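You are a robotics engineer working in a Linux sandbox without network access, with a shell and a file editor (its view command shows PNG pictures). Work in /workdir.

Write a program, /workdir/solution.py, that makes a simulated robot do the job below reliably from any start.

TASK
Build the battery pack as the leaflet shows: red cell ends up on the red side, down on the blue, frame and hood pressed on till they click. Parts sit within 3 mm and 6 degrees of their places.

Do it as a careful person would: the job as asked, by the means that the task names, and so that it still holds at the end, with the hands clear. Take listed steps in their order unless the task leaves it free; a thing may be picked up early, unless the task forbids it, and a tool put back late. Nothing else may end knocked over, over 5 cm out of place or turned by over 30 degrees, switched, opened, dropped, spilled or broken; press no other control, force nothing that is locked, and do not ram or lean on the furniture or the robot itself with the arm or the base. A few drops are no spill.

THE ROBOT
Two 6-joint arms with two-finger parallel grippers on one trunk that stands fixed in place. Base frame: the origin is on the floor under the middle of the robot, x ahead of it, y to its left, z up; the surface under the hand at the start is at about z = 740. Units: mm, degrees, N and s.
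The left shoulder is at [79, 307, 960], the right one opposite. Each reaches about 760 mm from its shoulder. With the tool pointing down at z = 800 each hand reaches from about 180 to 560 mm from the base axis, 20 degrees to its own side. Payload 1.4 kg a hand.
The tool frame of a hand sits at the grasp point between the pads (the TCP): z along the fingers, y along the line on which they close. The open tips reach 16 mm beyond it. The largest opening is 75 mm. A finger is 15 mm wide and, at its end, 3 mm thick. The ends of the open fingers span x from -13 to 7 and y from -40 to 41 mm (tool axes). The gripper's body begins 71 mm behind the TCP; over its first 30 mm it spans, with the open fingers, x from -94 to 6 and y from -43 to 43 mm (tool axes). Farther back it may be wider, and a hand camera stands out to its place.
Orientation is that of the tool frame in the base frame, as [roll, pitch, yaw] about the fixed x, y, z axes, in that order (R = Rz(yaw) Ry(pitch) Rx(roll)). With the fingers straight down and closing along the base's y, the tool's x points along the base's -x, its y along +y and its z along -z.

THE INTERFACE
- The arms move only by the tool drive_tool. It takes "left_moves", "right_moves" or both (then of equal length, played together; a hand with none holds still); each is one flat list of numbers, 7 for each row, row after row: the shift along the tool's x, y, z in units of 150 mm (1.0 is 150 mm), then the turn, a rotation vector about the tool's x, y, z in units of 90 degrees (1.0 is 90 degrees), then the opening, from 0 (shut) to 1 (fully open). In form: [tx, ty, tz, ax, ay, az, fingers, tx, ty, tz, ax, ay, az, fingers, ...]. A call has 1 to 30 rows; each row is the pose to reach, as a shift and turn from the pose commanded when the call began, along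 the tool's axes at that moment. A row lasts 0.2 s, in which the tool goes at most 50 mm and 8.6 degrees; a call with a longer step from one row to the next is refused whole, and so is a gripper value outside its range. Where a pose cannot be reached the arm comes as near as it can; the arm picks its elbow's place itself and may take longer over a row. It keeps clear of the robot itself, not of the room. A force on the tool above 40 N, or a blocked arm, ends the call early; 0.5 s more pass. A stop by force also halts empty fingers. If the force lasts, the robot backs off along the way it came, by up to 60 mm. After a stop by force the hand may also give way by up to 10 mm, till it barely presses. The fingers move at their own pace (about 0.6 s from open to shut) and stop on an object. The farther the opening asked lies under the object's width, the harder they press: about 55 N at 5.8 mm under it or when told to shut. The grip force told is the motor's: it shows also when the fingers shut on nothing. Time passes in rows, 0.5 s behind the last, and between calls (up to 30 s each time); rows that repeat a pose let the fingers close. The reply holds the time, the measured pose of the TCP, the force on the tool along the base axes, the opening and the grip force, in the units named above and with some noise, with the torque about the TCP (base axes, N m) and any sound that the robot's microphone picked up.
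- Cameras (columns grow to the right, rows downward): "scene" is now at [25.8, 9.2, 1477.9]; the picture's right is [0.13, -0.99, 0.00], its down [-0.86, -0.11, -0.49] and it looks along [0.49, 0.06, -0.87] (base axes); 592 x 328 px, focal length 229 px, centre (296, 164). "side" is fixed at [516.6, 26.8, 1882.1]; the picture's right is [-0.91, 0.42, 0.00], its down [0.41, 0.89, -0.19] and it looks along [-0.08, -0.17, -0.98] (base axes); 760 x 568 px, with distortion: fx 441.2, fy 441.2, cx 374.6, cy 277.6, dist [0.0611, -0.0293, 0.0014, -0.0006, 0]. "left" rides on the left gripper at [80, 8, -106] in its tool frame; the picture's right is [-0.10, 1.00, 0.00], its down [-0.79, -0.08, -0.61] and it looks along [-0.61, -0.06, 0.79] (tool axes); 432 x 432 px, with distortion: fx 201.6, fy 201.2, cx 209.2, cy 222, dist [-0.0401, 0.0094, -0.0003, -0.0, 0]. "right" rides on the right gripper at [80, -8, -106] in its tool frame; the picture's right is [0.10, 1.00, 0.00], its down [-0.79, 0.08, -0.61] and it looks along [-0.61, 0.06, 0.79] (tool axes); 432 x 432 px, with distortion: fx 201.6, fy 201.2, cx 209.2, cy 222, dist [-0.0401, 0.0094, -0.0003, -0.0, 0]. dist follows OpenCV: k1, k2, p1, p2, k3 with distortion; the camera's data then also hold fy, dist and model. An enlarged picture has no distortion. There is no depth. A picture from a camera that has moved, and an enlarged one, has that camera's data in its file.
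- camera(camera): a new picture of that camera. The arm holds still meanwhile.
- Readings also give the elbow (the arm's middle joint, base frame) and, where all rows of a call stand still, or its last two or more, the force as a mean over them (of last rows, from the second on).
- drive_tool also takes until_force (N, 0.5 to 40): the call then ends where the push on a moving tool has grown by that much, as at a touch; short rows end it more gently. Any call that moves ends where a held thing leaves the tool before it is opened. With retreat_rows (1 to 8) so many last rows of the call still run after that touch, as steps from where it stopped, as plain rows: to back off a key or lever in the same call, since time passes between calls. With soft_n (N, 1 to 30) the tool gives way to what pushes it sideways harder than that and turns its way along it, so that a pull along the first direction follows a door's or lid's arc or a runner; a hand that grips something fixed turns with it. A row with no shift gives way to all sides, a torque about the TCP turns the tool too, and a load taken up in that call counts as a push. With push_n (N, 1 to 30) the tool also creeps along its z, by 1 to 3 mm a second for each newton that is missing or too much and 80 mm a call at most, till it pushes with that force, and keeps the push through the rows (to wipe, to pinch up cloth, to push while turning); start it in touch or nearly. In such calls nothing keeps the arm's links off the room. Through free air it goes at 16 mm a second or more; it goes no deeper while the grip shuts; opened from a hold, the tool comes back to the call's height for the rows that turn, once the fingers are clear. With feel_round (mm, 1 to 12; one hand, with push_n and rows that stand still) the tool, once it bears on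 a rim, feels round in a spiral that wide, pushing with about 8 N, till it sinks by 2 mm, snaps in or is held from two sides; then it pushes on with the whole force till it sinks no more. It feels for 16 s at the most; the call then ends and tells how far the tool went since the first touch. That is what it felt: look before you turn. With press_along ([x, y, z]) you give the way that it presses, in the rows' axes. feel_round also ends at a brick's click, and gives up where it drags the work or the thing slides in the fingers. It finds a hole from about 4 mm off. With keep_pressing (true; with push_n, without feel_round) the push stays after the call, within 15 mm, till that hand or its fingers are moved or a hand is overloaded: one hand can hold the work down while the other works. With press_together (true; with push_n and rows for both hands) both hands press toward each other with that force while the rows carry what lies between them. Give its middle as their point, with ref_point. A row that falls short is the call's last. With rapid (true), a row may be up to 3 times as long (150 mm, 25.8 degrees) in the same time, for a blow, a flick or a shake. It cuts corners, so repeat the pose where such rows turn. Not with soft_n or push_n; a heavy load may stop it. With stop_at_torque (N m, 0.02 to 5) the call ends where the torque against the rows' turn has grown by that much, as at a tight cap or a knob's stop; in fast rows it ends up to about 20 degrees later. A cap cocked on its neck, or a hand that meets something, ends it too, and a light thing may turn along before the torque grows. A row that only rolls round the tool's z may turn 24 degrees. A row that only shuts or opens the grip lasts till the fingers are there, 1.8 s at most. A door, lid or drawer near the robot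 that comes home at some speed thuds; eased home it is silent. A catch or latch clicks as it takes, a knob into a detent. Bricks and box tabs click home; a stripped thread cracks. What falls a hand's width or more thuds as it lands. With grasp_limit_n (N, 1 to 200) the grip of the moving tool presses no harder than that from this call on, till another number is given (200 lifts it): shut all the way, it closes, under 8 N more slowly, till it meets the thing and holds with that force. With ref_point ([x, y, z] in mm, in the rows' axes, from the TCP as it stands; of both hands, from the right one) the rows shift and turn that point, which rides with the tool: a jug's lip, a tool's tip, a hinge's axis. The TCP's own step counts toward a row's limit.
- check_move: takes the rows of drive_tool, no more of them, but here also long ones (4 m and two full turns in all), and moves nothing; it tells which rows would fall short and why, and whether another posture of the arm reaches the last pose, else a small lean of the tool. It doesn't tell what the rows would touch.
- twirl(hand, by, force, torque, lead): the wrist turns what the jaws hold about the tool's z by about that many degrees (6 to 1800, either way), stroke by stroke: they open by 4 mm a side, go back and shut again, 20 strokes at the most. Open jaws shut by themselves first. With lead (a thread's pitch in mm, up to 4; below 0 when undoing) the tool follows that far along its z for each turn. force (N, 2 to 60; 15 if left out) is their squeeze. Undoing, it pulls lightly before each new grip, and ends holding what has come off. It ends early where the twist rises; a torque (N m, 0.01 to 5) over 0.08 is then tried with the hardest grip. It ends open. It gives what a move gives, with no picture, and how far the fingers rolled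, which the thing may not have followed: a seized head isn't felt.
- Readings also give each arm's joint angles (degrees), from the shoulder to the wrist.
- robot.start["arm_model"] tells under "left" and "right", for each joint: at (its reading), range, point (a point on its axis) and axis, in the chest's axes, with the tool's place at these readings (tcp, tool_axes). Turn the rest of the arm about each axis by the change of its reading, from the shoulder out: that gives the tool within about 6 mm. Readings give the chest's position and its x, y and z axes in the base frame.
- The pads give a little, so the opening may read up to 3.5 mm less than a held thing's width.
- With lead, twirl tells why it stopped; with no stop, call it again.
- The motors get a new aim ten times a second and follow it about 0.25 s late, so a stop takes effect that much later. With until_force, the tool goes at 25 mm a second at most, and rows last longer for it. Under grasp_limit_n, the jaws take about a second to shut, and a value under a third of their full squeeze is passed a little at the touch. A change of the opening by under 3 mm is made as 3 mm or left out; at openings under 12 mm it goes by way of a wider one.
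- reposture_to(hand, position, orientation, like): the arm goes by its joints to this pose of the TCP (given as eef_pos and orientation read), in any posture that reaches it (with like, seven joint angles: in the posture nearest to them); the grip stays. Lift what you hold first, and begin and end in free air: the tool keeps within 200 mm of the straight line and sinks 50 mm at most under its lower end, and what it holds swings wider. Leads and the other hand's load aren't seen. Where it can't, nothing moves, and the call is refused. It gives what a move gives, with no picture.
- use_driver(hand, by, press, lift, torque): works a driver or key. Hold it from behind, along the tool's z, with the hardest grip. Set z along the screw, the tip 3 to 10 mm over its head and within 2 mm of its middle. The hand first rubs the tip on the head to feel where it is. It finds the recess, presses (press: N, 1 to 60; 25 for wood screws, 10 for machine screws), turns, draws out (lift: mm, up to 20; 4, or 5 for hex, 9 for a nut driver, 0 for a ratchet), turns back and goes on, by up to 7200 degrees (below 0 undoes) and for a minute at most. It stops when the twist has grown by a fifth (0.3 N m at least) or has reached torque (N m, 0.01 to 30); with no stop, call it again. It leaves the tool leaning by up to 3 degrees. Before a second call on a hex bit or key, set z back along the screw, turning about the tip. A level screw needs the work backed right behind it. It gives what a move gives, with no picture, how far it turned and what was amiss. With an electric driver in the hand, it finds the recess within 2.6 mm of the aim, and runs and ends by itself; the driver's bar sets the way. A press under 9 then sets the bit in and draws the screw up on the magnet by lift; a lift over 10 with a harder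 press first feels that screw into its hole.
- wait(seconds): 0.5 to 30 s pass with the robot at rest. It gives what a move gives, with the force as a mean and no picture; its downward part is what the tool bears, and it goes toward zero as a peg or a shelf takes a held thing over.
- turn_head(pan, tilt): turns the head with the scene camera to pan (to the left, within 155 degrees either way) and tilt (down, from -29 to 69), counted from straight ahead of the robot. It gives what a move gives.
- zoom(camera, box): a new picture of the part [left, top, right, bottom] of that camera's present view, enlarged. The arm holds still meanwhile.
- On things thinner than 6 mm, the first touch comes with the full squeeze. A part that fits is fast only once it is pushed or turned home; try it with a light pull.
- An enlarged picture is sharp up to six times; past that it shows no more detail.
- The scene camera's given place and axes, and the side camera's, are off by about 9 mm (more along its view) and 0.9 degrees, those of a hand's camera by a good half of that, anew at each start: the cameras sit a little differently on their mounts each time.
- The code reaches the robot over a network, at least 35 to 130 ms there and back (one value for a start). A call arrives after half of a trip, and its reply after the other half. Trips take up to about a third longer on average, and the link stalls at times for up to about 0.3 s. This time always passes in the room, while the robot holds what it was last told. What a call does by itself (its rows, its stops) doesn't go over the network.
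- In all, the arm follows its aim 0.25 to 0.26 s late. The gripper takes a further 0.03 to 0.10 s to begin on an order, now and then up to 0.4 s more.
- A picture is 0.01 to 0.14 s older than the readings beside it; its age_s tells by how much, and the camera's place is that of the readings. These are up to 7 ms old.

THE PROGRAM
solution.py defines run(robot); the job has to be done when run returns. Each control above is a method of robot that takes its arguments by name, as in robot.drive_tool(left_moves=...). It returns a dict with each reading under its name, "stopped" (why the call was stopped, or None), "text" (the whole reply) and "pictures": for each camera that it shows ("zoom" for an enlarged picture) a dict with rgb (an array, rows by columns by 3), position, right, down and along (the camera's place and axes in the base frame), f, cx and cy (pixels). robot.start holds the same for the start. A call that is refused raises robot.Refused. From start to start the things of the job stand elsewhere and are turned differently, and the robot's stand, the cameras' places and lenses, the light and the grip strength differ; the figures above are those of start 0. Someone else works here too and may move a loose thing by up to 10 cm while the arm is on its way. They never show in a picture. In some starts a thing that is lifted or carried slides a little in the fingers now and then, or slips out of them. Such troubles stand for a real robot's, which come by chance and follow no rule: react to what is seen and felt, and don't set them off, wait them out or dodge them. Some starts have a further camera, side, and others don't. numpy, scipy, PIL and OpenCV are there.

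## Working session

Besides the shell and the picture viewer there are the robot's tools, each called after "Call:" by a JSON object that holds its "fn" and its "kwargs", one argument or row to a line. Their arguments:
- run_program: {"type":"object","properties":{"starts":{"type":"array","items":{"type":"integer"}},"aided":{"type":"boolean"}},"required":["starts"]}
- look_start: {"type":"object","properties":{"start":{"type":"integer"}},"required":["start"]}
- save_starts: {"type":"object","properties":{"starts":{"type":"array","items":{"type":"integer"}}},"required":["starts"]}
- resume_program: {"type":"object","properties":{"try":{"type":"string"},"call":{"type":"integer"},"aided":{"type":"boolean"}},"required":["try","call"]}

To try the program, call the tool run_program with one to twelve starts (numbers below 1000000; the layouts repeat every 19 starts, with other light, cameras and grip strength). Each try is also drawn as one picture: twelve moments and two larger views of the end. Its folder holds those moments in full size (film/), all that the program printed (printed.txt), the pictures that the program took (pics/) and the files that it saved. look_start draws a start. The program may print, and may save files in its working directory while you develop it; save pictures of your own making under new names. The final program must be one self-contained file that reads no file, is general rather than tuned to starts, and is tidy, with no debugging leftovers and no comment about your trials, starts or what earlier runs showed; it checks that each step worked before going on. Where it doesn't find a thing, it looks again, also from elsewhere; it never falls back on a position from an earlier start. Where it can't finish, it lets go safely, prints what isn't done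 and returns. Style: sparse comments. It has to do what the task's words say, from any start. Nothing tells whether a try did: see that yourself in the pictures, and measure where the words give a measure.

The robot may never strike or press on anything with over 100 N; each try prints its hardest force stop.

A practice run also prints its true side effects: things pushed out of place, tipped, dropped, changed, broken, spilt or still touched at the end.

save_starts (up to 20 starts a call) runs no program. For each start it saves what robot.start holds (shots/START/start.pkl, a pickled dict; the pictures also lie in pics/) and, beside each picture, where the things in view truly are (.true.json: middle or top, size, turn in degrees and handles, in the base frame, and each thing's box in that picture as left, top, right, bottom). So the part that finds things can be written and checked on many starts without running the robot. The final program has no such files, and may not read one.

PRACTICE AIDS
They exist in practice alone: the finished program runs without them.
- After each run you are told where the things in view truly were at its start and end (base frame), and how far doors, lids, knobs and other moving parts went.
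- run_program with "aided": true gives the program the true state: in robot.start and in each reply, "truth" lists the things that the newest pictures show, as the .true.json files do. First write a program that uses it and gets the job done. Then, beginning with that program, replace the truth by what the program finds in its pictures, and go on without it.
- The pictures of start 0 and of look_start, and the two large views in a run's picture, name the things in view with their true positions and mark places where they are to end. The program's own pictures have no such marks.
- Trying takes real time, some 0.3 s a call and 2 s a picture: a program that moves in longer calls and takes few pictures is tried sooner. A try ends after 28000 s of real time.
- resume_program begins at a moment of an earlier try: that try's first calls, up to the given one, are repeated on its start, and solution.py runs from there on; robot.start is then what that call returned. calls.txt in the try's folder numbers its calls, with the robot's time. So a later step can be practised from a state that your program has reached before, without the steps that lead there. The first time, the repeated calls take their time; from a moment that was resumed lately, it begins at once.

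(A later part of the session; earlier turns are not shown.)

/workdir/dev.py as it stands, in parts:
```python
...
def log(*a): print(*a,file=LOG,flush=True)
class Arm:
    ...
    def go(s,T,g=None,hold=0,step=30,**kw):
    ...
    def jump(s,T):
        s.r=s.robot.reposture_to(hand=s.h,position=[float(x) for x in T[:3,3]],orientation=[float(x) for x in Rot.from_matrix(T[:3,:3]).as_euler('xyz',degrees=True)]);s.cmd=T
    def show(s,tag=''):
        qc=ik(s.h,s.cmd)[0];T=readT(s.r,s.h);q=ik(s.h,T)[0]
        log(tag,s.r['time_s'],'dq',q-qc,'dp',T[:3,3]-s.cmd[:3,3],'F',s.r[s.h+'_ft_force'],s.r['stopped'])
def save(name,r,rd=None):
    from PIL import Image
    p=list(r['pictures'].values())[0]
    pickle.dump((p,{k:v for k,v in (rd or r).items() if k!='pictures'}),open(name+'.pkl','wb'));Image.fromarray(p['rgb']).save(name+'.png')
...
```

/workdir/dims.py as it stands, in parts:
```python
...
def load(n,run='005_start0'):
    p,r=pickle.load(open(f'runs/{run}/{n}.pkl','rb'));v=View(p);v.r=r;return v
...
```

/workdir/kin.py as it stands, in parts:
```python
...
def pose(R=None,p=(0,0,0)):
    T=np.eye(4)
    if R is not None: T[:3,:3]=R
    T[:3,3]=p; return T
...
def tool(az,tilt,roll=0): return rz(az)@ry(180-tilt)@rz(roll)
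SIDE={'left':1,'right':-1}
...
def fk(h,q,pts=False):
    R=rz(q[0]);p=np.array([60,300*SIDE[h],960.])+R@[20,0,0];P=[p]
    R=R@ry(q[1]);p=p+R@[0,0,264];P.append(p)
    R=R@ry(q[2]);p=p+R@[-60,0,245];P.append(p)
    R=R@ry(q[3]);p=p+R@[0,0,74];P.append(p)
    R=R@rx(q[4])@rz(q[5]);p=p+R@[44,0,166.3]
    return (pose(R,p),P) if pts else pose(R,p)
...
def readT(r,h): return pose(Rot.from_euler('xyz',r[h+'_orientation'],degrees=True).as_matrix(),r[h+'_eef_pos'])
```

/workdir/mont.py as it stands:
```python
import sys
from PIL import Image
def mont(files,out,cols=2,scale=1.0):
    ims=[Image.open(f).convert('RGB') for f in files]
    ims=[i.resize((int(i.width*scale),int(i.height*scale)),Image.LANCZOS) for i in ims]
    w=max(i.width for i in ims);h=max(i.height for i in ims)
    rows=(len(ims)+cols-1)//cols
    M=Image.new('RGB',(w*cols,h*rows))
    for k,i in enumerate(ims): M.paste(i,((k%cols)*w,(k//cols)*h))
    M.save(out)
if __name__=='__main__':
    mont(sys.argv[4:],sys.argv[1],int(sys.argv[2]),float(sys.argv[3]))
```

View /tmp/a.png

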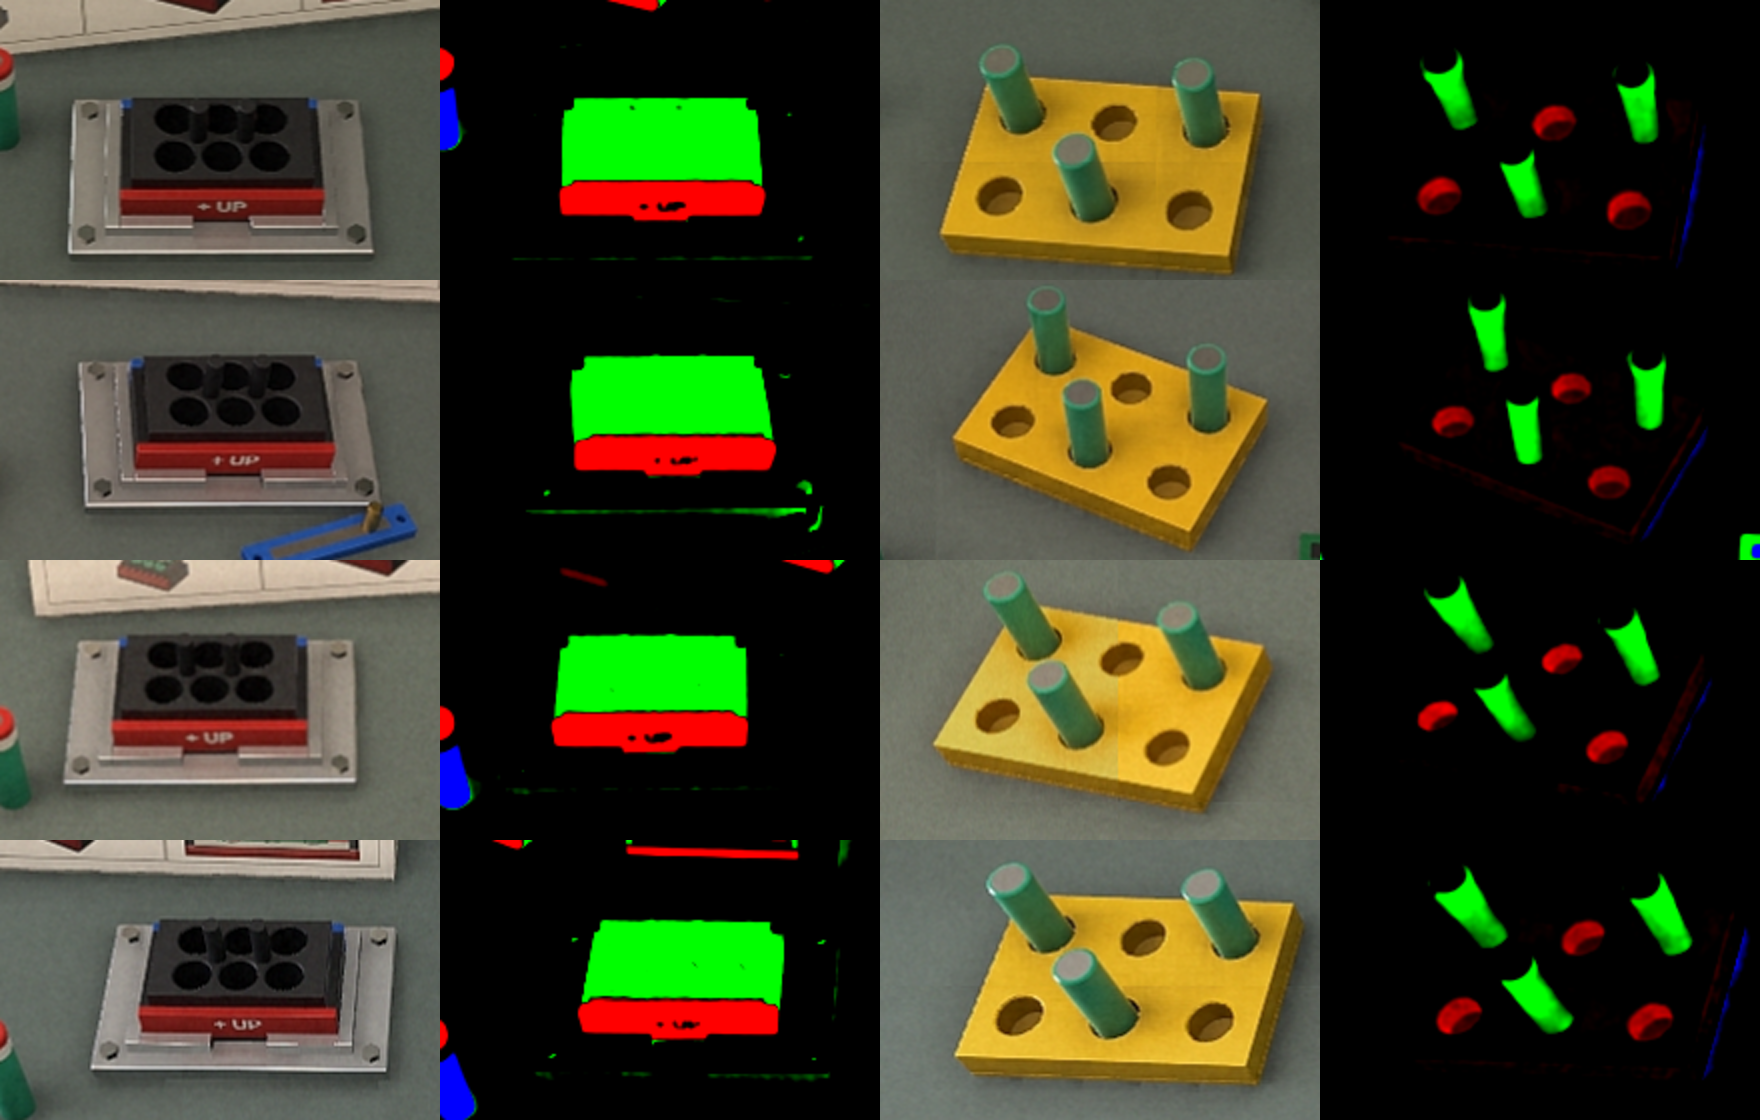

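```bash
cd /workdir; cat > solution.py <<'E'
import sys;sys.path.insert(0,'/workdir')
from dev import *
def run(robot):
    st=robot.start
    for h in ('right','left'):
        a=Arm(robot,h);a.jump(fk(h,np.array([SIDE[h]*-15,-15,85,75,0,0.])))
        for w in (75,50,25,8):
            a.go(a.cmd,g=w/75,hold=4)
            z=robot.zoom(camera=h,box=[209-80,222-45,209+80,222+115]);save(f'{h}{w}',z,a.r);log(h,w,a.r[h+'_width'])
        a.jump(fk(h,np.array([SIDE[h]*85,-10,80,75,0,0.])))
E
ls runs
```

```text
002_start0
003_start0
004_start0
005_start0
006_start19
006_start20
006_start21
006_start22
006_start23
006_start24
006_start25
006_start26
006_start27
006_start28
006_start29
006_start30
```

Call:
{"fn": "run_program", "kwargs": {
  "starts": [0,1,2]
}}

```text
start 0: the program ran to its end; ended at 22 s after 20 calls; force stops 0; side effects: none; picture: runs/007_start0/film.png
truly, at the start (base frame, mm): green pack cell middle [613.0, 86.0, 775.0], turned -39.0 degrees; green pack cell middle [519.0, 355.0, 775.0], turned -179.0 degrees; green pack cell middle [417.0, -35.0, 775.0], turned 68.0 degrees; green pack cell middle [500.0, 143.0, 779.0], turned -95.0 degrees; green pack cell middle [454.0, 197.0, 779.0], turned -95.0 degrees; green pack cell middle [508.0, 242.0, 779.0], turned -95.0 degrees; red bus bar middle [463.0, -233.0, 754.0], turned -24.0 degrees; blue bus bar middle [423.0, -150.0, 754.0], turned -162.0 degrees; green circuit board middle [425.0, -397.0, 749.0], turned 97.0 degrees; white spacer frame middle [318.0, 59.0, 749.0], turned -158.0 degrees; clear pack hood middle [553.0, -473.0, 773.0], turned 1.0 degrees; thing middle [521.0, 565.0, 778.0], turned -90.0 degrees; yellow cell holder middle [479.0, 195.0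, 751.0], turned -95.0 degrees; thing middle [627.0, 565.0, 778.0], turned -90.0 degrees; thing middle [519.0, -645.0, 779.0], turned -90.0 degrees
truly, at the end (base frame, mm): green pack cell middle [613.0, 86.0, 775.0], turned -39.0 degrees; green pack cell middle [519.0, 355.0, 775.0], turned -179.0 degrees; green pack cell middle [417.0, -35.0, 775.0], turned 68.0 degrees; green pack cell middle [500.0, 143.0, 779.0], turned -95.0 degrees; green pack cell middle [454.0, 197.0, 779.0], turned -95.0 degrees; green pack cell middle [508.0, 242.0, 779.0], turned -95.0 degrees; red bus bar middle [463.0, -233.0, 754.0], turned -24.0 degrees; blue bus bar middle [423.0, -150.0, 754.0], turned -162.0 degrees; green circuit board middle [425.0, -397.0, 749.0], turned 97.0 degrees; white spacer frame middle [318.0, 59.0, 749.0], turned -158.0 degrees; clear pack hood middle [553.0, -473.0, 773.0], turned 1.0 degrees

start 1: the program ran to its end; ended at 21 s after 20 calls; force stops 0; side effects: none; picture: runs/007_start1/film.png
truly, at the start (base frame, mm): green pack cell middle [473.0, 95.0, 775.0], turned -139.0 degrees; green pack cell middle [627.0, 187.0, 775.0], turned -171.0 degrees; green pack cell middle [333.0, -35.0, 775.0], turned 83.0 degrees; green pack cell middle [441.0, 266.0, 779.0], turned -70.0 degrees; green pack cell middle [377.0, 296.0, 779.0], turned -70.0 degrees; green pack cell middle [407.0, 360.0, 779.0], turned -70.0 degrees; red bus bar middle [471.0, -81.0, 754.0], turned -29.0 degrees; blue bus bar middle [641.0, -379.0, 754.0], turned 163.0 degrees; green circuit board middle [579.0, -251.0, 749.0], turned -173.0 degrees; white spacer frame middle [264.0, -144.0, 749.0], turned 89.0 degrees; clear pack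 hood middle [449.0, -201.0, 773.0], turned 154.0 degrees; yellow cell holder middle [401.0, 304.0, 751.0], turned -70.0 degrees; pack base middle [580.0, 10.0, 781.0], turned -90.0 degrees
truly, at the end (base frame, mm): green pack cell middle [473.0, 95.0, 775.0], turned -139.0 degrees; green pack cell middle [627.0, 187.0, 775.0], turned -171.0 degrees; green pack cell middle [333.0, -35.0, 775.0], turned 83.0 degrees; green pack cell middle [441.0, 266.0, 779.0], turned -70.0 degrees; green pack cell middle [377.0, 296.0, 779.0], turned -70.0 degrees; green pack cell middle [407.0, 360.0, 779.0], turned -70.0 degrees; red bus bar middle [471.0, -81.0, 754.0], turned -29.0 degrees; blue bus bar middle [641.0, -379.0, 754.0], turned 163.0 degrees; green circuit board middle [579.0, -251.0, 749.0], turned -173.0 degrees; white spacer frame middle [264.0, -144.0, 749.0], turned 89.0 degrees; clear pack hood middle [449.0, -201.0, 773.0], turned 154.0 degrees

start 2: the program ran to its end; ended at 22 s after 20 calls; force stops 0; side effects: none; picture: runs/007_start2/film.png
truly, at the start (base frame, mm): green pack cell middle [457.0, 298.0, 775.0], turned -2.0 degrees; green pack cell middle [441.0, 24.0, 775.0], turned 162.0 degrees; green pack cell middle [647.0, 108.0, 775.0], turned -110.0 degrees; green pack cell middle [485.0, 140.0, 779.0], turned -90.0 degrees; green pack cell middle [435.0, 190.0, 779.0], turned -90.0 degrees; green pack cell middle [485.0, 240.0, 779.0], turned -90.0 degrees; red bus bar middle [444.0, -323.0, 754.0], turned -161.0 degrees; blue bus bar middle [453.0, -153.0, 754.0], turned 105.0 degrees; green circuit board middle [355.0, -200.0, 749.0], turned 82.0 degrees; white spacer frame middle [495.0, -516.0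, 749.0], turned 145.0 degrees; clear pack hood middle [224.0, -263.0, 773.0], turned 104.0 degrees; thing middle [521.0, 515.0, 778.0], turned -90.0 degrees; yellow cell holder middle [460.0, 190.0, 751.0], turned -90.0 degrees; pack base middle [580.0, -90.0, 781.0], turned -90.0 degrees; thing middle [627.0, 515.0, 778.0], turned -90.0 degrees; thing middle [521.0, 725.0, 778.0], turned -90.0 degrees
truly, at the end (base frame, mm): green pack cell middle [457.0, 298.0, 775.0], turned -2.0 degrees; green pack cell middle [441.0, 24.0, 775.0], turned 162.0 degrees; green pack cell middle [647.0, 108.0, 775.0], turned -110.0 degrees; green pack cell middle [485.0, 140.0, 779.0], turned -90.0 degrees; green pack cell middle [435.0, 190.0, 779.0], turned -90.0 degrees; green pack cell middle [485.0, 240.0, 779.0], turned -90.0 degrees; red bus bar middle [444.0, -323.0, 754.0], turned -161.0 degrees; blue bus bar middle [453.0, -153.0, 754.0], turned 105.0 degrees; green circuit board middle [355.0, -200.0, 749.0], turned 82.0 degrees; white spacer frame middle [495.0, -516.0, 749.0], turned 145.0 degrees; clear pack hood middle [224.0, -263.0, 773.0], turned 104.0 degrees
```

```bash
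cd /workdir; cat runs/007_start0/log.txt; python3 mont.py /tmp/a.png 3 1.2 runs/007_start0/right{75,25,8}.png runs/007_start1/left{75,25,8}.png; python3 -c "
import pickle
p,r=pickle.load(open('runs/007_start0/right75.pkl','rb'));print({k:v for k,v in p.items() if k!='rgb'},p['rgb'].shape);print(r['text'])"
```

```text
right 75 74.9
right 50 50.2
right 25 25.1
right 8 8.0
left 75 74.9
left 50 50.2
left 25 25.1
left 8 8.0
{'position': array([ 195.1, -272.1, 1173. ]), 'right': array([-0.338 ,  0.9397, -0.0521]), 'down': array([0.273 , 0.1508, 0.9502]), 'along': array([ 0.9006,  0.307 , -0.3075]), 'f': 534.3, 'cx': 216.5, 'cy': 120.6, 'age_s': 0.093} (432, 432, 3)
time_s: 3.0
left_eef_pos: [298.2, 408.3, 973.7]
left_orientation: [179.4, 0.1, -179.8]
left_ft_force: [1.0, 0.1, -0.1]
left_mean force: [-0.1, 0.24, -0.26]
left_ft_torque: [-0.01, -0.02, 0.02]
left_width: 74.9
left_finger_force: 0.1
left_joint angles: [-20.8, 6.3, 0.0, 99.4, 74.0, 90.5, -20.6]
left_elbow: [106.0, 317.1, 1221.9]
right_eef_pos: [314.1, -231.5, 1130.9]
right_orientation: [179.8, 34.5, -164.9]
right_ft_force: [-0.5, -0.2, -0.4]
right_mean force: [-0.05, -0.32, -0.15]
right_ft_torque: [0.02, 0.0, 0.06]
right_width: 74.9
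right_finger_force: 0.1
right_joint angles: [14.9, -14.8, 0.0, 85.2, 75.1, 89.7, -0.2]
right_elbow: [13.9, -312.0, 1215.0]
right joints allow a turn about the tool's z of: [120.0, -120.0]
chest position: [-0.1, 0.2, 959.9]
chest axes: [[1.0, 0.0, 0.0], [0.0, 1.0, 0.0], [0.0, 0.0, 1.0]]
head pan, tilt: [7.3, 60.5]
```

View /tmp/a.png

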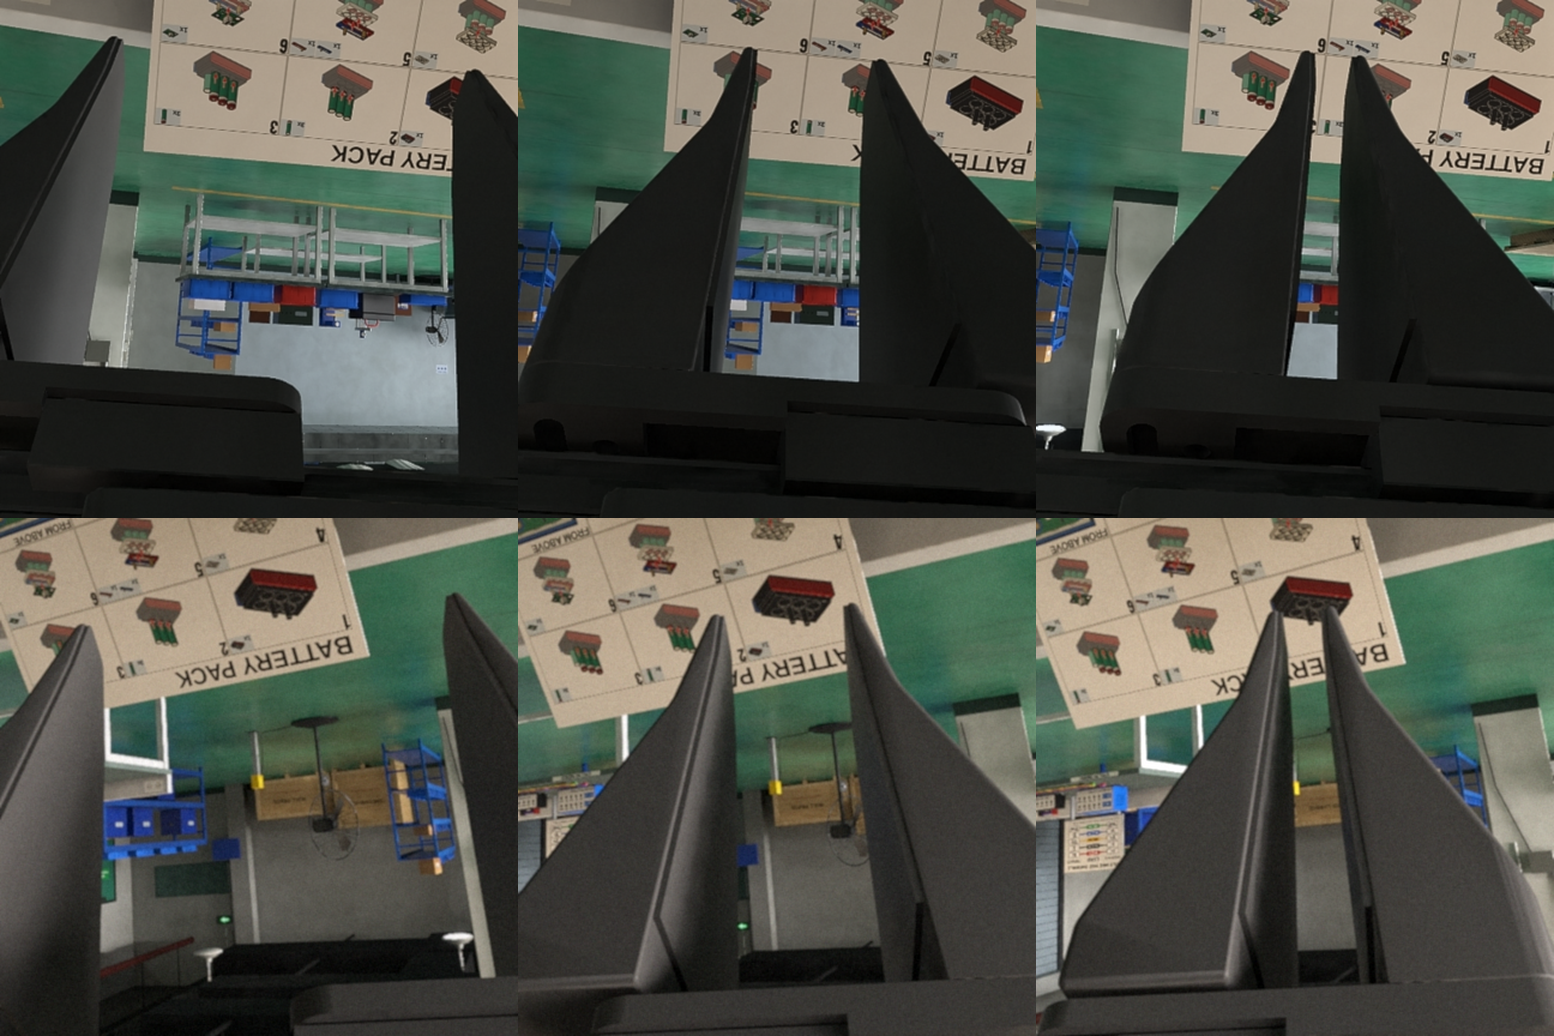

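```bash
cd /workdir; cat > solution.py <<'E'
import sys;sys.path.insert(0,'/workdir')
from dev import *
def run(robot):
    st=robot.start
    for h in ('left','right'):
        a=Arm(robot,h);a.jump(pose(tool(0,-20),(270,SIDE[h]*330,860)))
        for w in (70,50,25,8):
            a.go(a.cmd,g=w/75,hold=4)
            z=robot.zoom(camera=h,box=[209-70,222-45,209+70,222+95]);save(f'{h}{w}',z,a.r);log(h,w,a.r[h+'_width'])
    if abs(st['left_eef_pos'][0]-298.2)>.5: return
    a.go(pose(tool(10,20),(450,-280,900)),g=0)
    for tilt,xy in ((45,(610,-220)),(30,(590,-220))):
        R=tool(10,tilt);a.go(pose(R,(*xy,860)));a.go(pose(R,(*xy,785)));a.show('above')
        a.go(pose(R,(*xy,735)),step=2,until_force=5);a.show('touch');log(a.r['text'][:300]);T=readT(a.r,h);log(T[:3,3])
        a.cmd=T
        z=robot.zoom(camera=h,box=[209-70,222-65,209+70,222+75]);save(f'touch{tilt}',z,a.r)
        for d in (0,3,6,10,15,22,30):
            a.go(pose(T[:3,:3],T[:3,3]-[0,0,d]),step=3,hold=2);a.show(f'd{d}');log('   moved',readT(a.r,h)[:3,3]-T[:3,3])
            if a.r['stopped']: break
        z=robot.zoom(camera=h,box=[209-70,222-65,209+70,222+75]);save(f'press{tilt}',z,a.r)
        a.go(pose(T[:3,:3],T[:3,3]+[0,0,4]));a.show('back')
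        for n in (10,20,30):
            a.go(a.cmd,hold=15,push_n=n,press_along=[float(x) for x in a.cmd[:3,:3].T@[0,0,-1]]);a.show(f'push{n}');log('   moved',readT(a.r,h)[:3,3]-T[:3,3]);
        log(a.r['text'])
        a.go(a.cmd,hold=3);a.show('after')
        a.go(pose(R,(*xy,860)));a.show('up')
E
```

```text
(no output)
```

Call:
{"fn": "run_program", "kwargs": {
  "starts": [0,3,4,5]
}}

```text
start 0: the program ran to its end; ended at 82 s after 55 calls; force stops 2, the hardest at 40 N; side effects: none; picture: runs/008_start0/film.png
truly, at the start (base frame, mm): green pack cell middle [613.0, 86.0, 775.0], turned -39.0 degrees; green pack cell middle [519.0, 355.0, 775.0], turned -179.0 degrees; green pack cell middle [417.0, -35.0, 775.0], turned 68.0 degrees; green pack cell middle [500.0, 143.0, 779.0], turned -95.0 degrees; green pack cell middle [454.0, 197.0, 779.0], turned -95.0 degrees; green pack cell middle [508.0, 242.0, 779.0], turned -95.0 degrees; red bus bar middle [463.0, -233.0, 754.0], turned -24.0 degrees; blue bus bar middle [423.0, -150.0, 754.0], turned -162.0 degrees; green circuit board middle [425.0, -397.0, 749.0], turned 97.0 degrees; white spacer frame middle [318.0, 59.0, 749.0], turned -158.0 degrees; clear pack hood middle [553.0, -473.0, 773.0], turned 1.0 degrees; thing middle [521.0, 565.0, 778.0], turned -90.0 degrees; yellow cell holder middle [479.0, 195.0, 751.0], turned -95.0 degrees; thing middle [627.0, 565.0, 778.0], turned -90.0 degrees; thing middle [519.0, -645.0, 779.0], turned -90.0 degrees
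truly, at the end (base frame, mm): green pack cell middle [613.0, 86.0, 775.0], turned -39.0 degrees; green pack cell middle [519.0, 355.0, 775.0], turned -179.0 degrees; green pack cell middle [417.0, -35.0, 775.0], turned 68.0 degrees; green pack cell middle [500.0, 143.0, 779.0], turned -95.0 degrees; green pack cell middle [454.0, 197.0, 779.0], turned -95.0 degrees; green pack cell middle [508.0, 242.0, 779.0], turned -95.0 degrees; red bus bar middle [463.0, -233.0, 754.0], turned -24.0 degrees; blue bus bar middle [423.0, -150.0, 754.0], turned -162.0 degrees; green circuit board middle [425.0, -397.0, 749.0], turned 97.0 degrees; white spacer frame middle [318.0, 59.0, 749.0], turned -158.0 degrees; clear pack hood middle [553.0, -473.0, 773.0], turned 1.0 degrees; pack base middle [580.0, -40.0, 781.0], turned -90.0 degrees; yellow cell holder middle [479.0, 195.0, 751.0], turned -95.0 degrees; battery pack leaflet middle [785.0, -15.0, 873.0], turned -82.0 degrees; thing middle [521.0, 565.0, 778.0], turned -90.0 degrees; thing middle [519.0, -645.0, 779.0], turned -90.0 degrees

start 3: the program ran to its end; ended at 19 s after 18 calls; force stops 0; side effects: none; picture: runs/008_start3/film.png
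truly, at the start (base frame, mm): green pack cell middle [499.0, 214.0, 775.0], turned 6.0 degrees; green pack cell middle [372.0, -6.0, 775.0], turned -160.0 degrees; green pack cell middle [476.0, -236.0, 775.0], turned -111.0 degrees; green pack cell middle [592.0, 28.0, 779.0], turned -115.0 degrees; green pack cell middle [568.0, 95.0, 779.0], turned -115.0 degrees; green pack cell middle [634.0, 119.0, 779.0], turned -115.0 degrees; red bus bar middle [412.0, -177.0, 754.0], turned -172.0 degrees; blue bus bar middle [553.0, -192.0, 754.0], turned -72.0 degrees; green circuit board middle [499.0, -58.0, 749.0], turned -93.0 degrees; white spacer frame middle [509.0, -333.0, 749.0], turned -179.0 degrees; clear pack hood middle [475.0, -476.0, 773.0], turned 87.0 degrees; thing middle [571.0, 465.0, 778.0], turned -90.0 degrees; pack base middle [630.0, -140.0, 781.0], turned -90.0 degrees; thing middle [571.0, 675.0, 778.0], turned -90.0 degrees
truly, at the end (base frame, mm): green pack cell middle [499.0, 214.0, 775.0], turned 6.0 degrees; green pack cell middle [372.0, -6.0, 775.0], turned -160.0 degrees; green pack cell middle [476.0, -236.0, 775.0], turned -111.0 degrees; green pack cell middle [592.0, 28.0, 779.0], turned -115.0 degrees; green pack cell middle [568.0, 95.0, 779.0], turned -115.0 degrees; green pack cell middle [634.0, 119.0, 779.0], turned -115.0 degrees; red bus bar middle [412.0, -177.0, 754.0], turned -172.0 degrees; blue bus bar middle [553.0, -192.0, 754.0], turned -72.0 degrees; green circuit board middle [499.0, -58.0, 749.0], turned -93.0 degrees; white spacer frame middle [509.0, -333.0, 749.0], turned -179.0 degrees; clear pack hood middle [475.0, -476.0, 773.0], turned 87.0 degrees; thing middle [571.0, 465.0, 778.0], turned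 -90.0 degrees; pack base middle [630.0, -140.0, 781.0], turned -90.0 degrees; yellow cell holder middle [590.0, 84.0, 751.0], turned -115.0 degrees; thing middle [677.0, 465.0, 778.0], turned -90.0 degrees

start 4: the program ran to its end; ended at 19 s after 18 calls; force stops 0; side effects: none; picture: runs/008_start4/film.png
truly, at the start (base frame, mm): green pack cell middle [529.0, 118.0, 775.0], turned -177.0 degrees; green pack cell middle [580.0, 427.0, 775.0], turned 128.0 degrees; green pack cell middle [412.0, 242.0, 775.0], turned 25.0 degrees; green pack cell middle [558.0, 258.0, 779.0], turned -98.0 degrees; green pack cell middle [515.0, 315.0, 779.0], turned -98.0 degrees; green pack cell middle [572.0, 357.0, 779.0], turned -98.0 degrees; red bus bar middle [674.0, -107.0, 754.0], turned 80.0 degrees; blue bus bar middle [335.0, -341.0, 754.0], turned 143.0 degrees; green circuit board middle [502.0, 27.0, 749.0], turned 95.0 degrees; white spacer frame middle [399.0, 108.0, 749.0], turned 55.0 degrees; clear pack hood middle [784.0, -212.0, 773.0], turned -161.0 degrees; yellow cell holder middle [540.0, 311.0, 751.0], turned -98.0 degrees; thing middle [571.0, 665.0, 778.0], turned -90.0 degrees; pack base middle [630.0, 60.0, 781.0], turned -90.0 degrees
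truly, at the end (base frame, mm): green pack cell middle [529.0, 118.0, 775.0], turned -177.0 degrees; green pack cell middle [580.0, 427.0, 775.0], turned 128.0 degrees; green pack cell middle [412.0, 242.0, 775.0], turned 25.0 degrees; green pack cell middle [558.0, 258.0, 779.0], turned -98.0 degrees; green pack cell middle [515.0, 315.0, 779.0], turned -98.0 degrees; green pack cell middle [572.0, 357.0, 779.0], turned -98.0 degrees; red bus bar middle [674.0, -107.0, 754.0], turned 80.0 degrees; blue bus bar middle [335.0, -341.0, 754.0], turned 143.0 degrees; green circuit board middle [502.0, 27.0, 749.0], turned 95.0 degrees; white spacer frame middle [399.0, 108.0, 749.0], turned 55.0 degrees; clear pack hood middle [784.0, -212.0, 773.0], turned -161.0 degrees; yellow cell holder middle [540.0, 311.0, 751.0], turned -98.0 degrees; thing middle [569.0, -545.0, 779.0], turned -90.0 degrees

start 5: the program ran to its end; ended at 17 s after 18 calls; force stops 0; side effects: none; picture: runs/008_start5/film.png
truly, at the start (base frame, mm): green pack cell middle [464.0, 456.0, 775.0], turned 21.0 degrees; green pack cell middle [570.0, 77.0, 775.0], turned -17.0 degrees; green pack cell middle [488.0, 143.0, 775.0], turned 130.0 degrees; green pack cell middle [597.0, 266.0, 779.0], turned -103.0 degrees; green pack cell middle [560.0, 326.0, 779.0], turned -103.0 degrees; green pack cell middle [620.0, 363.0, 779.0], turned -103.0 degrees; red bus bar middle [656.0, -124.0, 754.0], turned 67.0 degrees; blue bus bar middle [531.0, -228.0, 754.0], turned -130.0 degrees; green circuit board middle [420.0, 47.0, 749.0], turned -117.0 degrees; white spacer frame middle [445.0, -90.0, 749.0], turned -160.0 degrees; clear pack hood middle [372.0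, -341.0, 773.0], turned -20.0 degrees; thing middle [619.0, -545.0, 779.0], turned -90.0 degrees; yellow cell holder middle [584.0, 320.0, 751.0], turned -103.0 degrees
truly, at the end (base frame, mm): green pack cell middle [464.0, 456.0, 775.0], turned 21.0 degrees; green pack cell middle [570.0, 77.0, 775.0], turned -17.0 degrees; green pack cell middle [488.0, 143.0, 775.0], turned 130.0 degrees; green pack cell middle [597.0, 266.0, 779.0], turned -103.0 degrees; green pack cell middle [560.0, 326.0, 779.0], turned -103.0 degrees; green pack cell middle [620.0, 363.0, 779.0], turned -103.0 degrees; red bus bar middle [656.0, -124.0, 754.0], turned 67.0 degrees; blue bus bar middle [531.0, -228.0, 754.0], turned -130.0 degrees; green circuit board middle [420.0, 47.0, 749.0], turned -117.0 degrees; white spacer frame middle [445.0, -90.0, 749.0], turned -160.0 degrees; clear pack hood middle [372.0, -341.0, 773.0], turned -20.0 degrees; yellow cell holder middle [584.0, 320.0, 751.0], turned -103.0 degrees; thing middle [619.0, -545.0, 779.0], turned -90.0 degrees
```

```bash
cd /workdir; grep -v "^left_\|^chest\|^head" runs/008_start0/log.txt | cut -c1-260 | tail -n +9; python3 mont.py /tmp/a.png 3 1.1 runs/008_start0/{right70,right25,left8,touch45,press45,touch30}.png
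```

```text
above 23.0 dq [-0.06 -0.78 -0.32  0.81 -0.21 -0.39] dp [ 1.5 -0.1  7.3] F [-1.1, -0.2, 1.2] None
STOP stopped in row 26 (right hand): the force on the tool changed by as much as was asked; the commanded pose now lies on the row's line, as far along as the tool got
touch 28.9 dq [-0.12 -1.72 -0.29  1.52 -0.25 -0.42] dp [ 3.2 -0.3 14.1] F [1.3, -0.1, -0.3] stopped in row 26 (right hand): the force on the tool changed by as much as was asked; the commanded pose now lies on the row's line, as far along as the tool got
time_s: 28.9
right_
[ 613.2 -220.3  749.1]
d0 30.2 dq [ 0.05  0.    0.03 -0.03  0.19  0.38] dp [-0.1  0.2 -0.1] F [0.5, 0.1, -0.7] None
   moved [-0.1  0.2 -0.1]
d3 31.4 dq [ 0.02 -0.43  0.07  0.36  0.17  0.37] dp [-0.1  0.   2.8] F [1.1, -0.1, 0.5] None
   moved [-0.1  0.  -0.2]
d6 32.8 dq [ 0.04 -0.88  0.14  0.74  0.18  0.38] dp [-0.2  0.1  5.7] F [0.2, 0.3, 1.5] None
   moved [-0.2  0.1 -0.3]
d10 34.2 dq [ 0.05 -1.4   0.22  0.97  0.19  0.39] dp [0.4 0.3 9.5] F [-0.8, -0.2, 2.4] None
   moved [ 0.4  0.3 -0.5]
d15 35.6 dq [ 0.07 -1.99  0.27  1.32  0.2   0.41] dp [ 1.2  0.6 14. ] F [-3.8, -0.6, 4.8] None
   moved [ 1.2  0.6 -1. ]
d22 37.1 dq [ 0.07 -2.83  0.51  1.42  0.21  0.35] dp [ 2.7  0.7 20.3] F [-5.5, -0.6, 6.9] None
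   moved [ 2.7  0.7 -1.7]
d30 38.8 dq [ 0.06 -3.93  0.83  1.89  0.2   0.36] dp [ 3.5  0.8 27.7] F [-10.9, -1.3, 12.3] None
   moved [ 3.5  0.8 -2.3]
back 39.9 dq [ 0.09  0.71  0.13 -1.35  0.31  0.43] dp [ 1.2  0.5 -4.1] F [1.3, 0.9, -1.0] None
push10 43.7 dq [ 0.06  1.07  0.01 -1.78  0.28  0.41] dp [ 2.2  0.4 -5.7] F [-9.7, -1.3, 11.8] None
   moved [ 2.2  0.4 -1.7]
STOP stopped in row 7 (right hand): the force on the tool passed its limit at 40 N (the readings are from after the stop); the commanded pose is now the measured one
push20 45.5 dq [ 0.05  1.56 -0.36 -3.11  0.37  0.37] dp [ 7.3  0.7 -4.9] F [-0.1, -0.4, 1.9] stopped in row 7 (right hand): the force on the tool passed its limit at 40 N (the readings are from after the stop); the commanded pose is now the measured one
   moved [ 7.3  0.7 -0.9]
STOP stopped in row 6 (right hand): the force on the tool passed its limit at 40 N (the readings are from after the stop); the commanded pose is now the measured one
push30 47.2 dq [ 0.02  2.36 -0.52 -5.55  0.43  0.34] dp [13.6  1.1 -5.2] F [-1.6, -0.1, 1.7] stopped in row 6 (right hand): the force on the tool passed its limit at 40 N (the readings are from after the stop); the commanded pose is now the measured one
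   moved [13.6  1.1 -1.2]
time_s: 47.2
right_eef_pos: [626.8, -219.2, 747.9]
right_orientation: [-179.5, 49.2, -169.8]
right_ft_force: [-1.6, -0.1, 1.7]
right_mean force: [-5.92, -0.91, 5.84]
right_ft_torque: [-0.02, -0.01, -0.02]
right_width: 0.0
right_finger_force: 0.1
right_joint angles: [7.9, 55.0, 0.0, 92.1, -16.3, 88.6, -1.6]
right_elbow: [294.1, -268.0, 1112.1]
right joints allow a turn about the tool's z of: [120.0, -120.0]
stops so far: 2, the hardest at 40 N
stopped in row 6 (right hand): the force on the tool passed its limit at 40 N (the readings are from after the stop); the commanded pose is now the measured one
after 48.6 dq [ 0.02  2.36 -0.52 -5.55  0.43  0.34] dp [13.6  1.1 -5.2] F [-0.9, 0.7, 1.5] None
up 50.0 dq [-0.01  1.23  4.03 -7.97  0.18 -0.07] dp [  3.3  -0.2 -17.5] F [-0.3, -0.1, -1.1] None
above 52.3 dq [-0.09  0.24  0.99 -5.13  0.03  0.23] dp [13.7  1.3  0.4] F [-1.5, -0.5, 0.8] None
STOP stopped in row 22 (right hand): the force on the tool changed by as much as was asked; the commanded pose now lies on the row's line, as far along as the tool got
touch 57.3 dq [-0.14 -1.37 -0.11 -2.42  0.06  0.27] dp [15.5  1.  16.9] F [0.5, 0.0, 0.4] stopped in row 22 (right hand): the force on the tool changed by as much as was asked; the commanded pose now lies on the row's line, as far along as the tool got
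time_s: 57.3
right_
[ 605.5 -219.   751.9]
d0 58.6 dq [ 0.01 -0.    0.03 -0.03 -0.05 -0.07] dp [-0.1  0.2 -0.1] F [0.1, 0.1, 0.7] None
   moved [-0.1  0.2 -0.1]
d3 60.1 dq [ 0.04 -0.37 -0.02  0.4  -0.04 -0.05] dp [-0.1  0.4  2.9] F [0.4, -1.8, -0.2] None
   moved [-0.1  0.4 -0.1]
d6 61.2 dq [ 0.04 -0.75 -0.01  0.76 -0.03 -0.05] dp [-0.2  0.4  5.7] F [-1.0, 0.0, 2.8] None
   moved [-0.2  0.4 -0.3]
d10 62.6 dq [ 0.04 -1.25 -0.04  1.29 -0.03 -0.05] dp [-0.2  0.4  9.6] F [-0.7, -0.2, 4.2] None
   moved [-0.2  0.4 -0.4]
d15 64.0 dq [ 0.04 -1.8  -0.09  1.89 -0.04 -0.05] dp [-0.1  0.4 14. ] F [-2.5, -1.9, 5.2] None
   moved [-0.1  0.4 -1. ]
d22 65.6 dq [ 0.03 -2.68 -0.11  2.79 -0.04 -0.05] dp [ 0.   0.4 20.7] F [-4.5, -0.3, 9.0] None
   moved [ 0.   0.4 -1.3]
d30 67.2 dq [ 0.02 -3.72 -0.02  3.75 -0.04 -0.06] dp [ 0.   0.3 28.3] F [-7.5, -1.8, 11.3] None
   moved [ 0.   0.3 -1.7]
back 68.3 dq [ 0.03  0.49  0.04 -0.53 -0.04 -0.05] dp [ 0.   0.4 -3.9] F [1.6, -0.1, 0.1] None
push10 72.1 dq [ 0.    0.63  0.17 -0.8   0.    0.  ] dp [-0.2  0.  -5.4] F [-7.7, 0.2, 10.4] None
   moved [-0.2  0.  -1.4]
push20 75.9 dq [ 0.01  0.89 -0.13 -0.66  0.05 -0.08] dp [ 0.2 -0.1 -6.4] F [-16.0, -2.5, 20.8] None
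   moved [ 0.2 -0.1 -2.4]
push30 79.7 dq [ 0.06  1.38 -1.26  0.67  0.15  0.04] dp [ 0.1  0.2 -7.1] F [-22.1, -3.4, 30.2] None
   moved [ 0.1  0.2 -3.1]
time_s: 79.7
right_eef_pos: [605.6, -218.8, 748.8]
right_orientation: [-179.9, 33.1, -170.4]
right_ft_force: [-22.1, -3.4, 30.2]
right_mean force: [-21.68, -3.41, 28.3]
right_ft_torque: [-0.02, 0.11, 0.01]
right_width: 0.0
right_finger_force: 0.4
right_joint angles: [8.3, 56.9, 0.0, 77.9, 12.1, 89.4, -1.1]
right_elbow: [299.1, -265.0, 1104.1]
right joints allow a turn about the tool's z of: [120.0, -120.0]
stops so far: 2, the hardest at 40 N
after 81.0 dq [ 0.06  1.38 -1.26  0.67  0.15  0.04] dp [ 0.1  0.2 -7.1] F [-21.7, -3.0, 29.2] None
up 82.4 dq [ -0.05   6.61   7.56 -12.67   0.11   0.11] dp [ -6.8  -1.7 -83.5] F [-1.5, 0.0, 0.7] None
```

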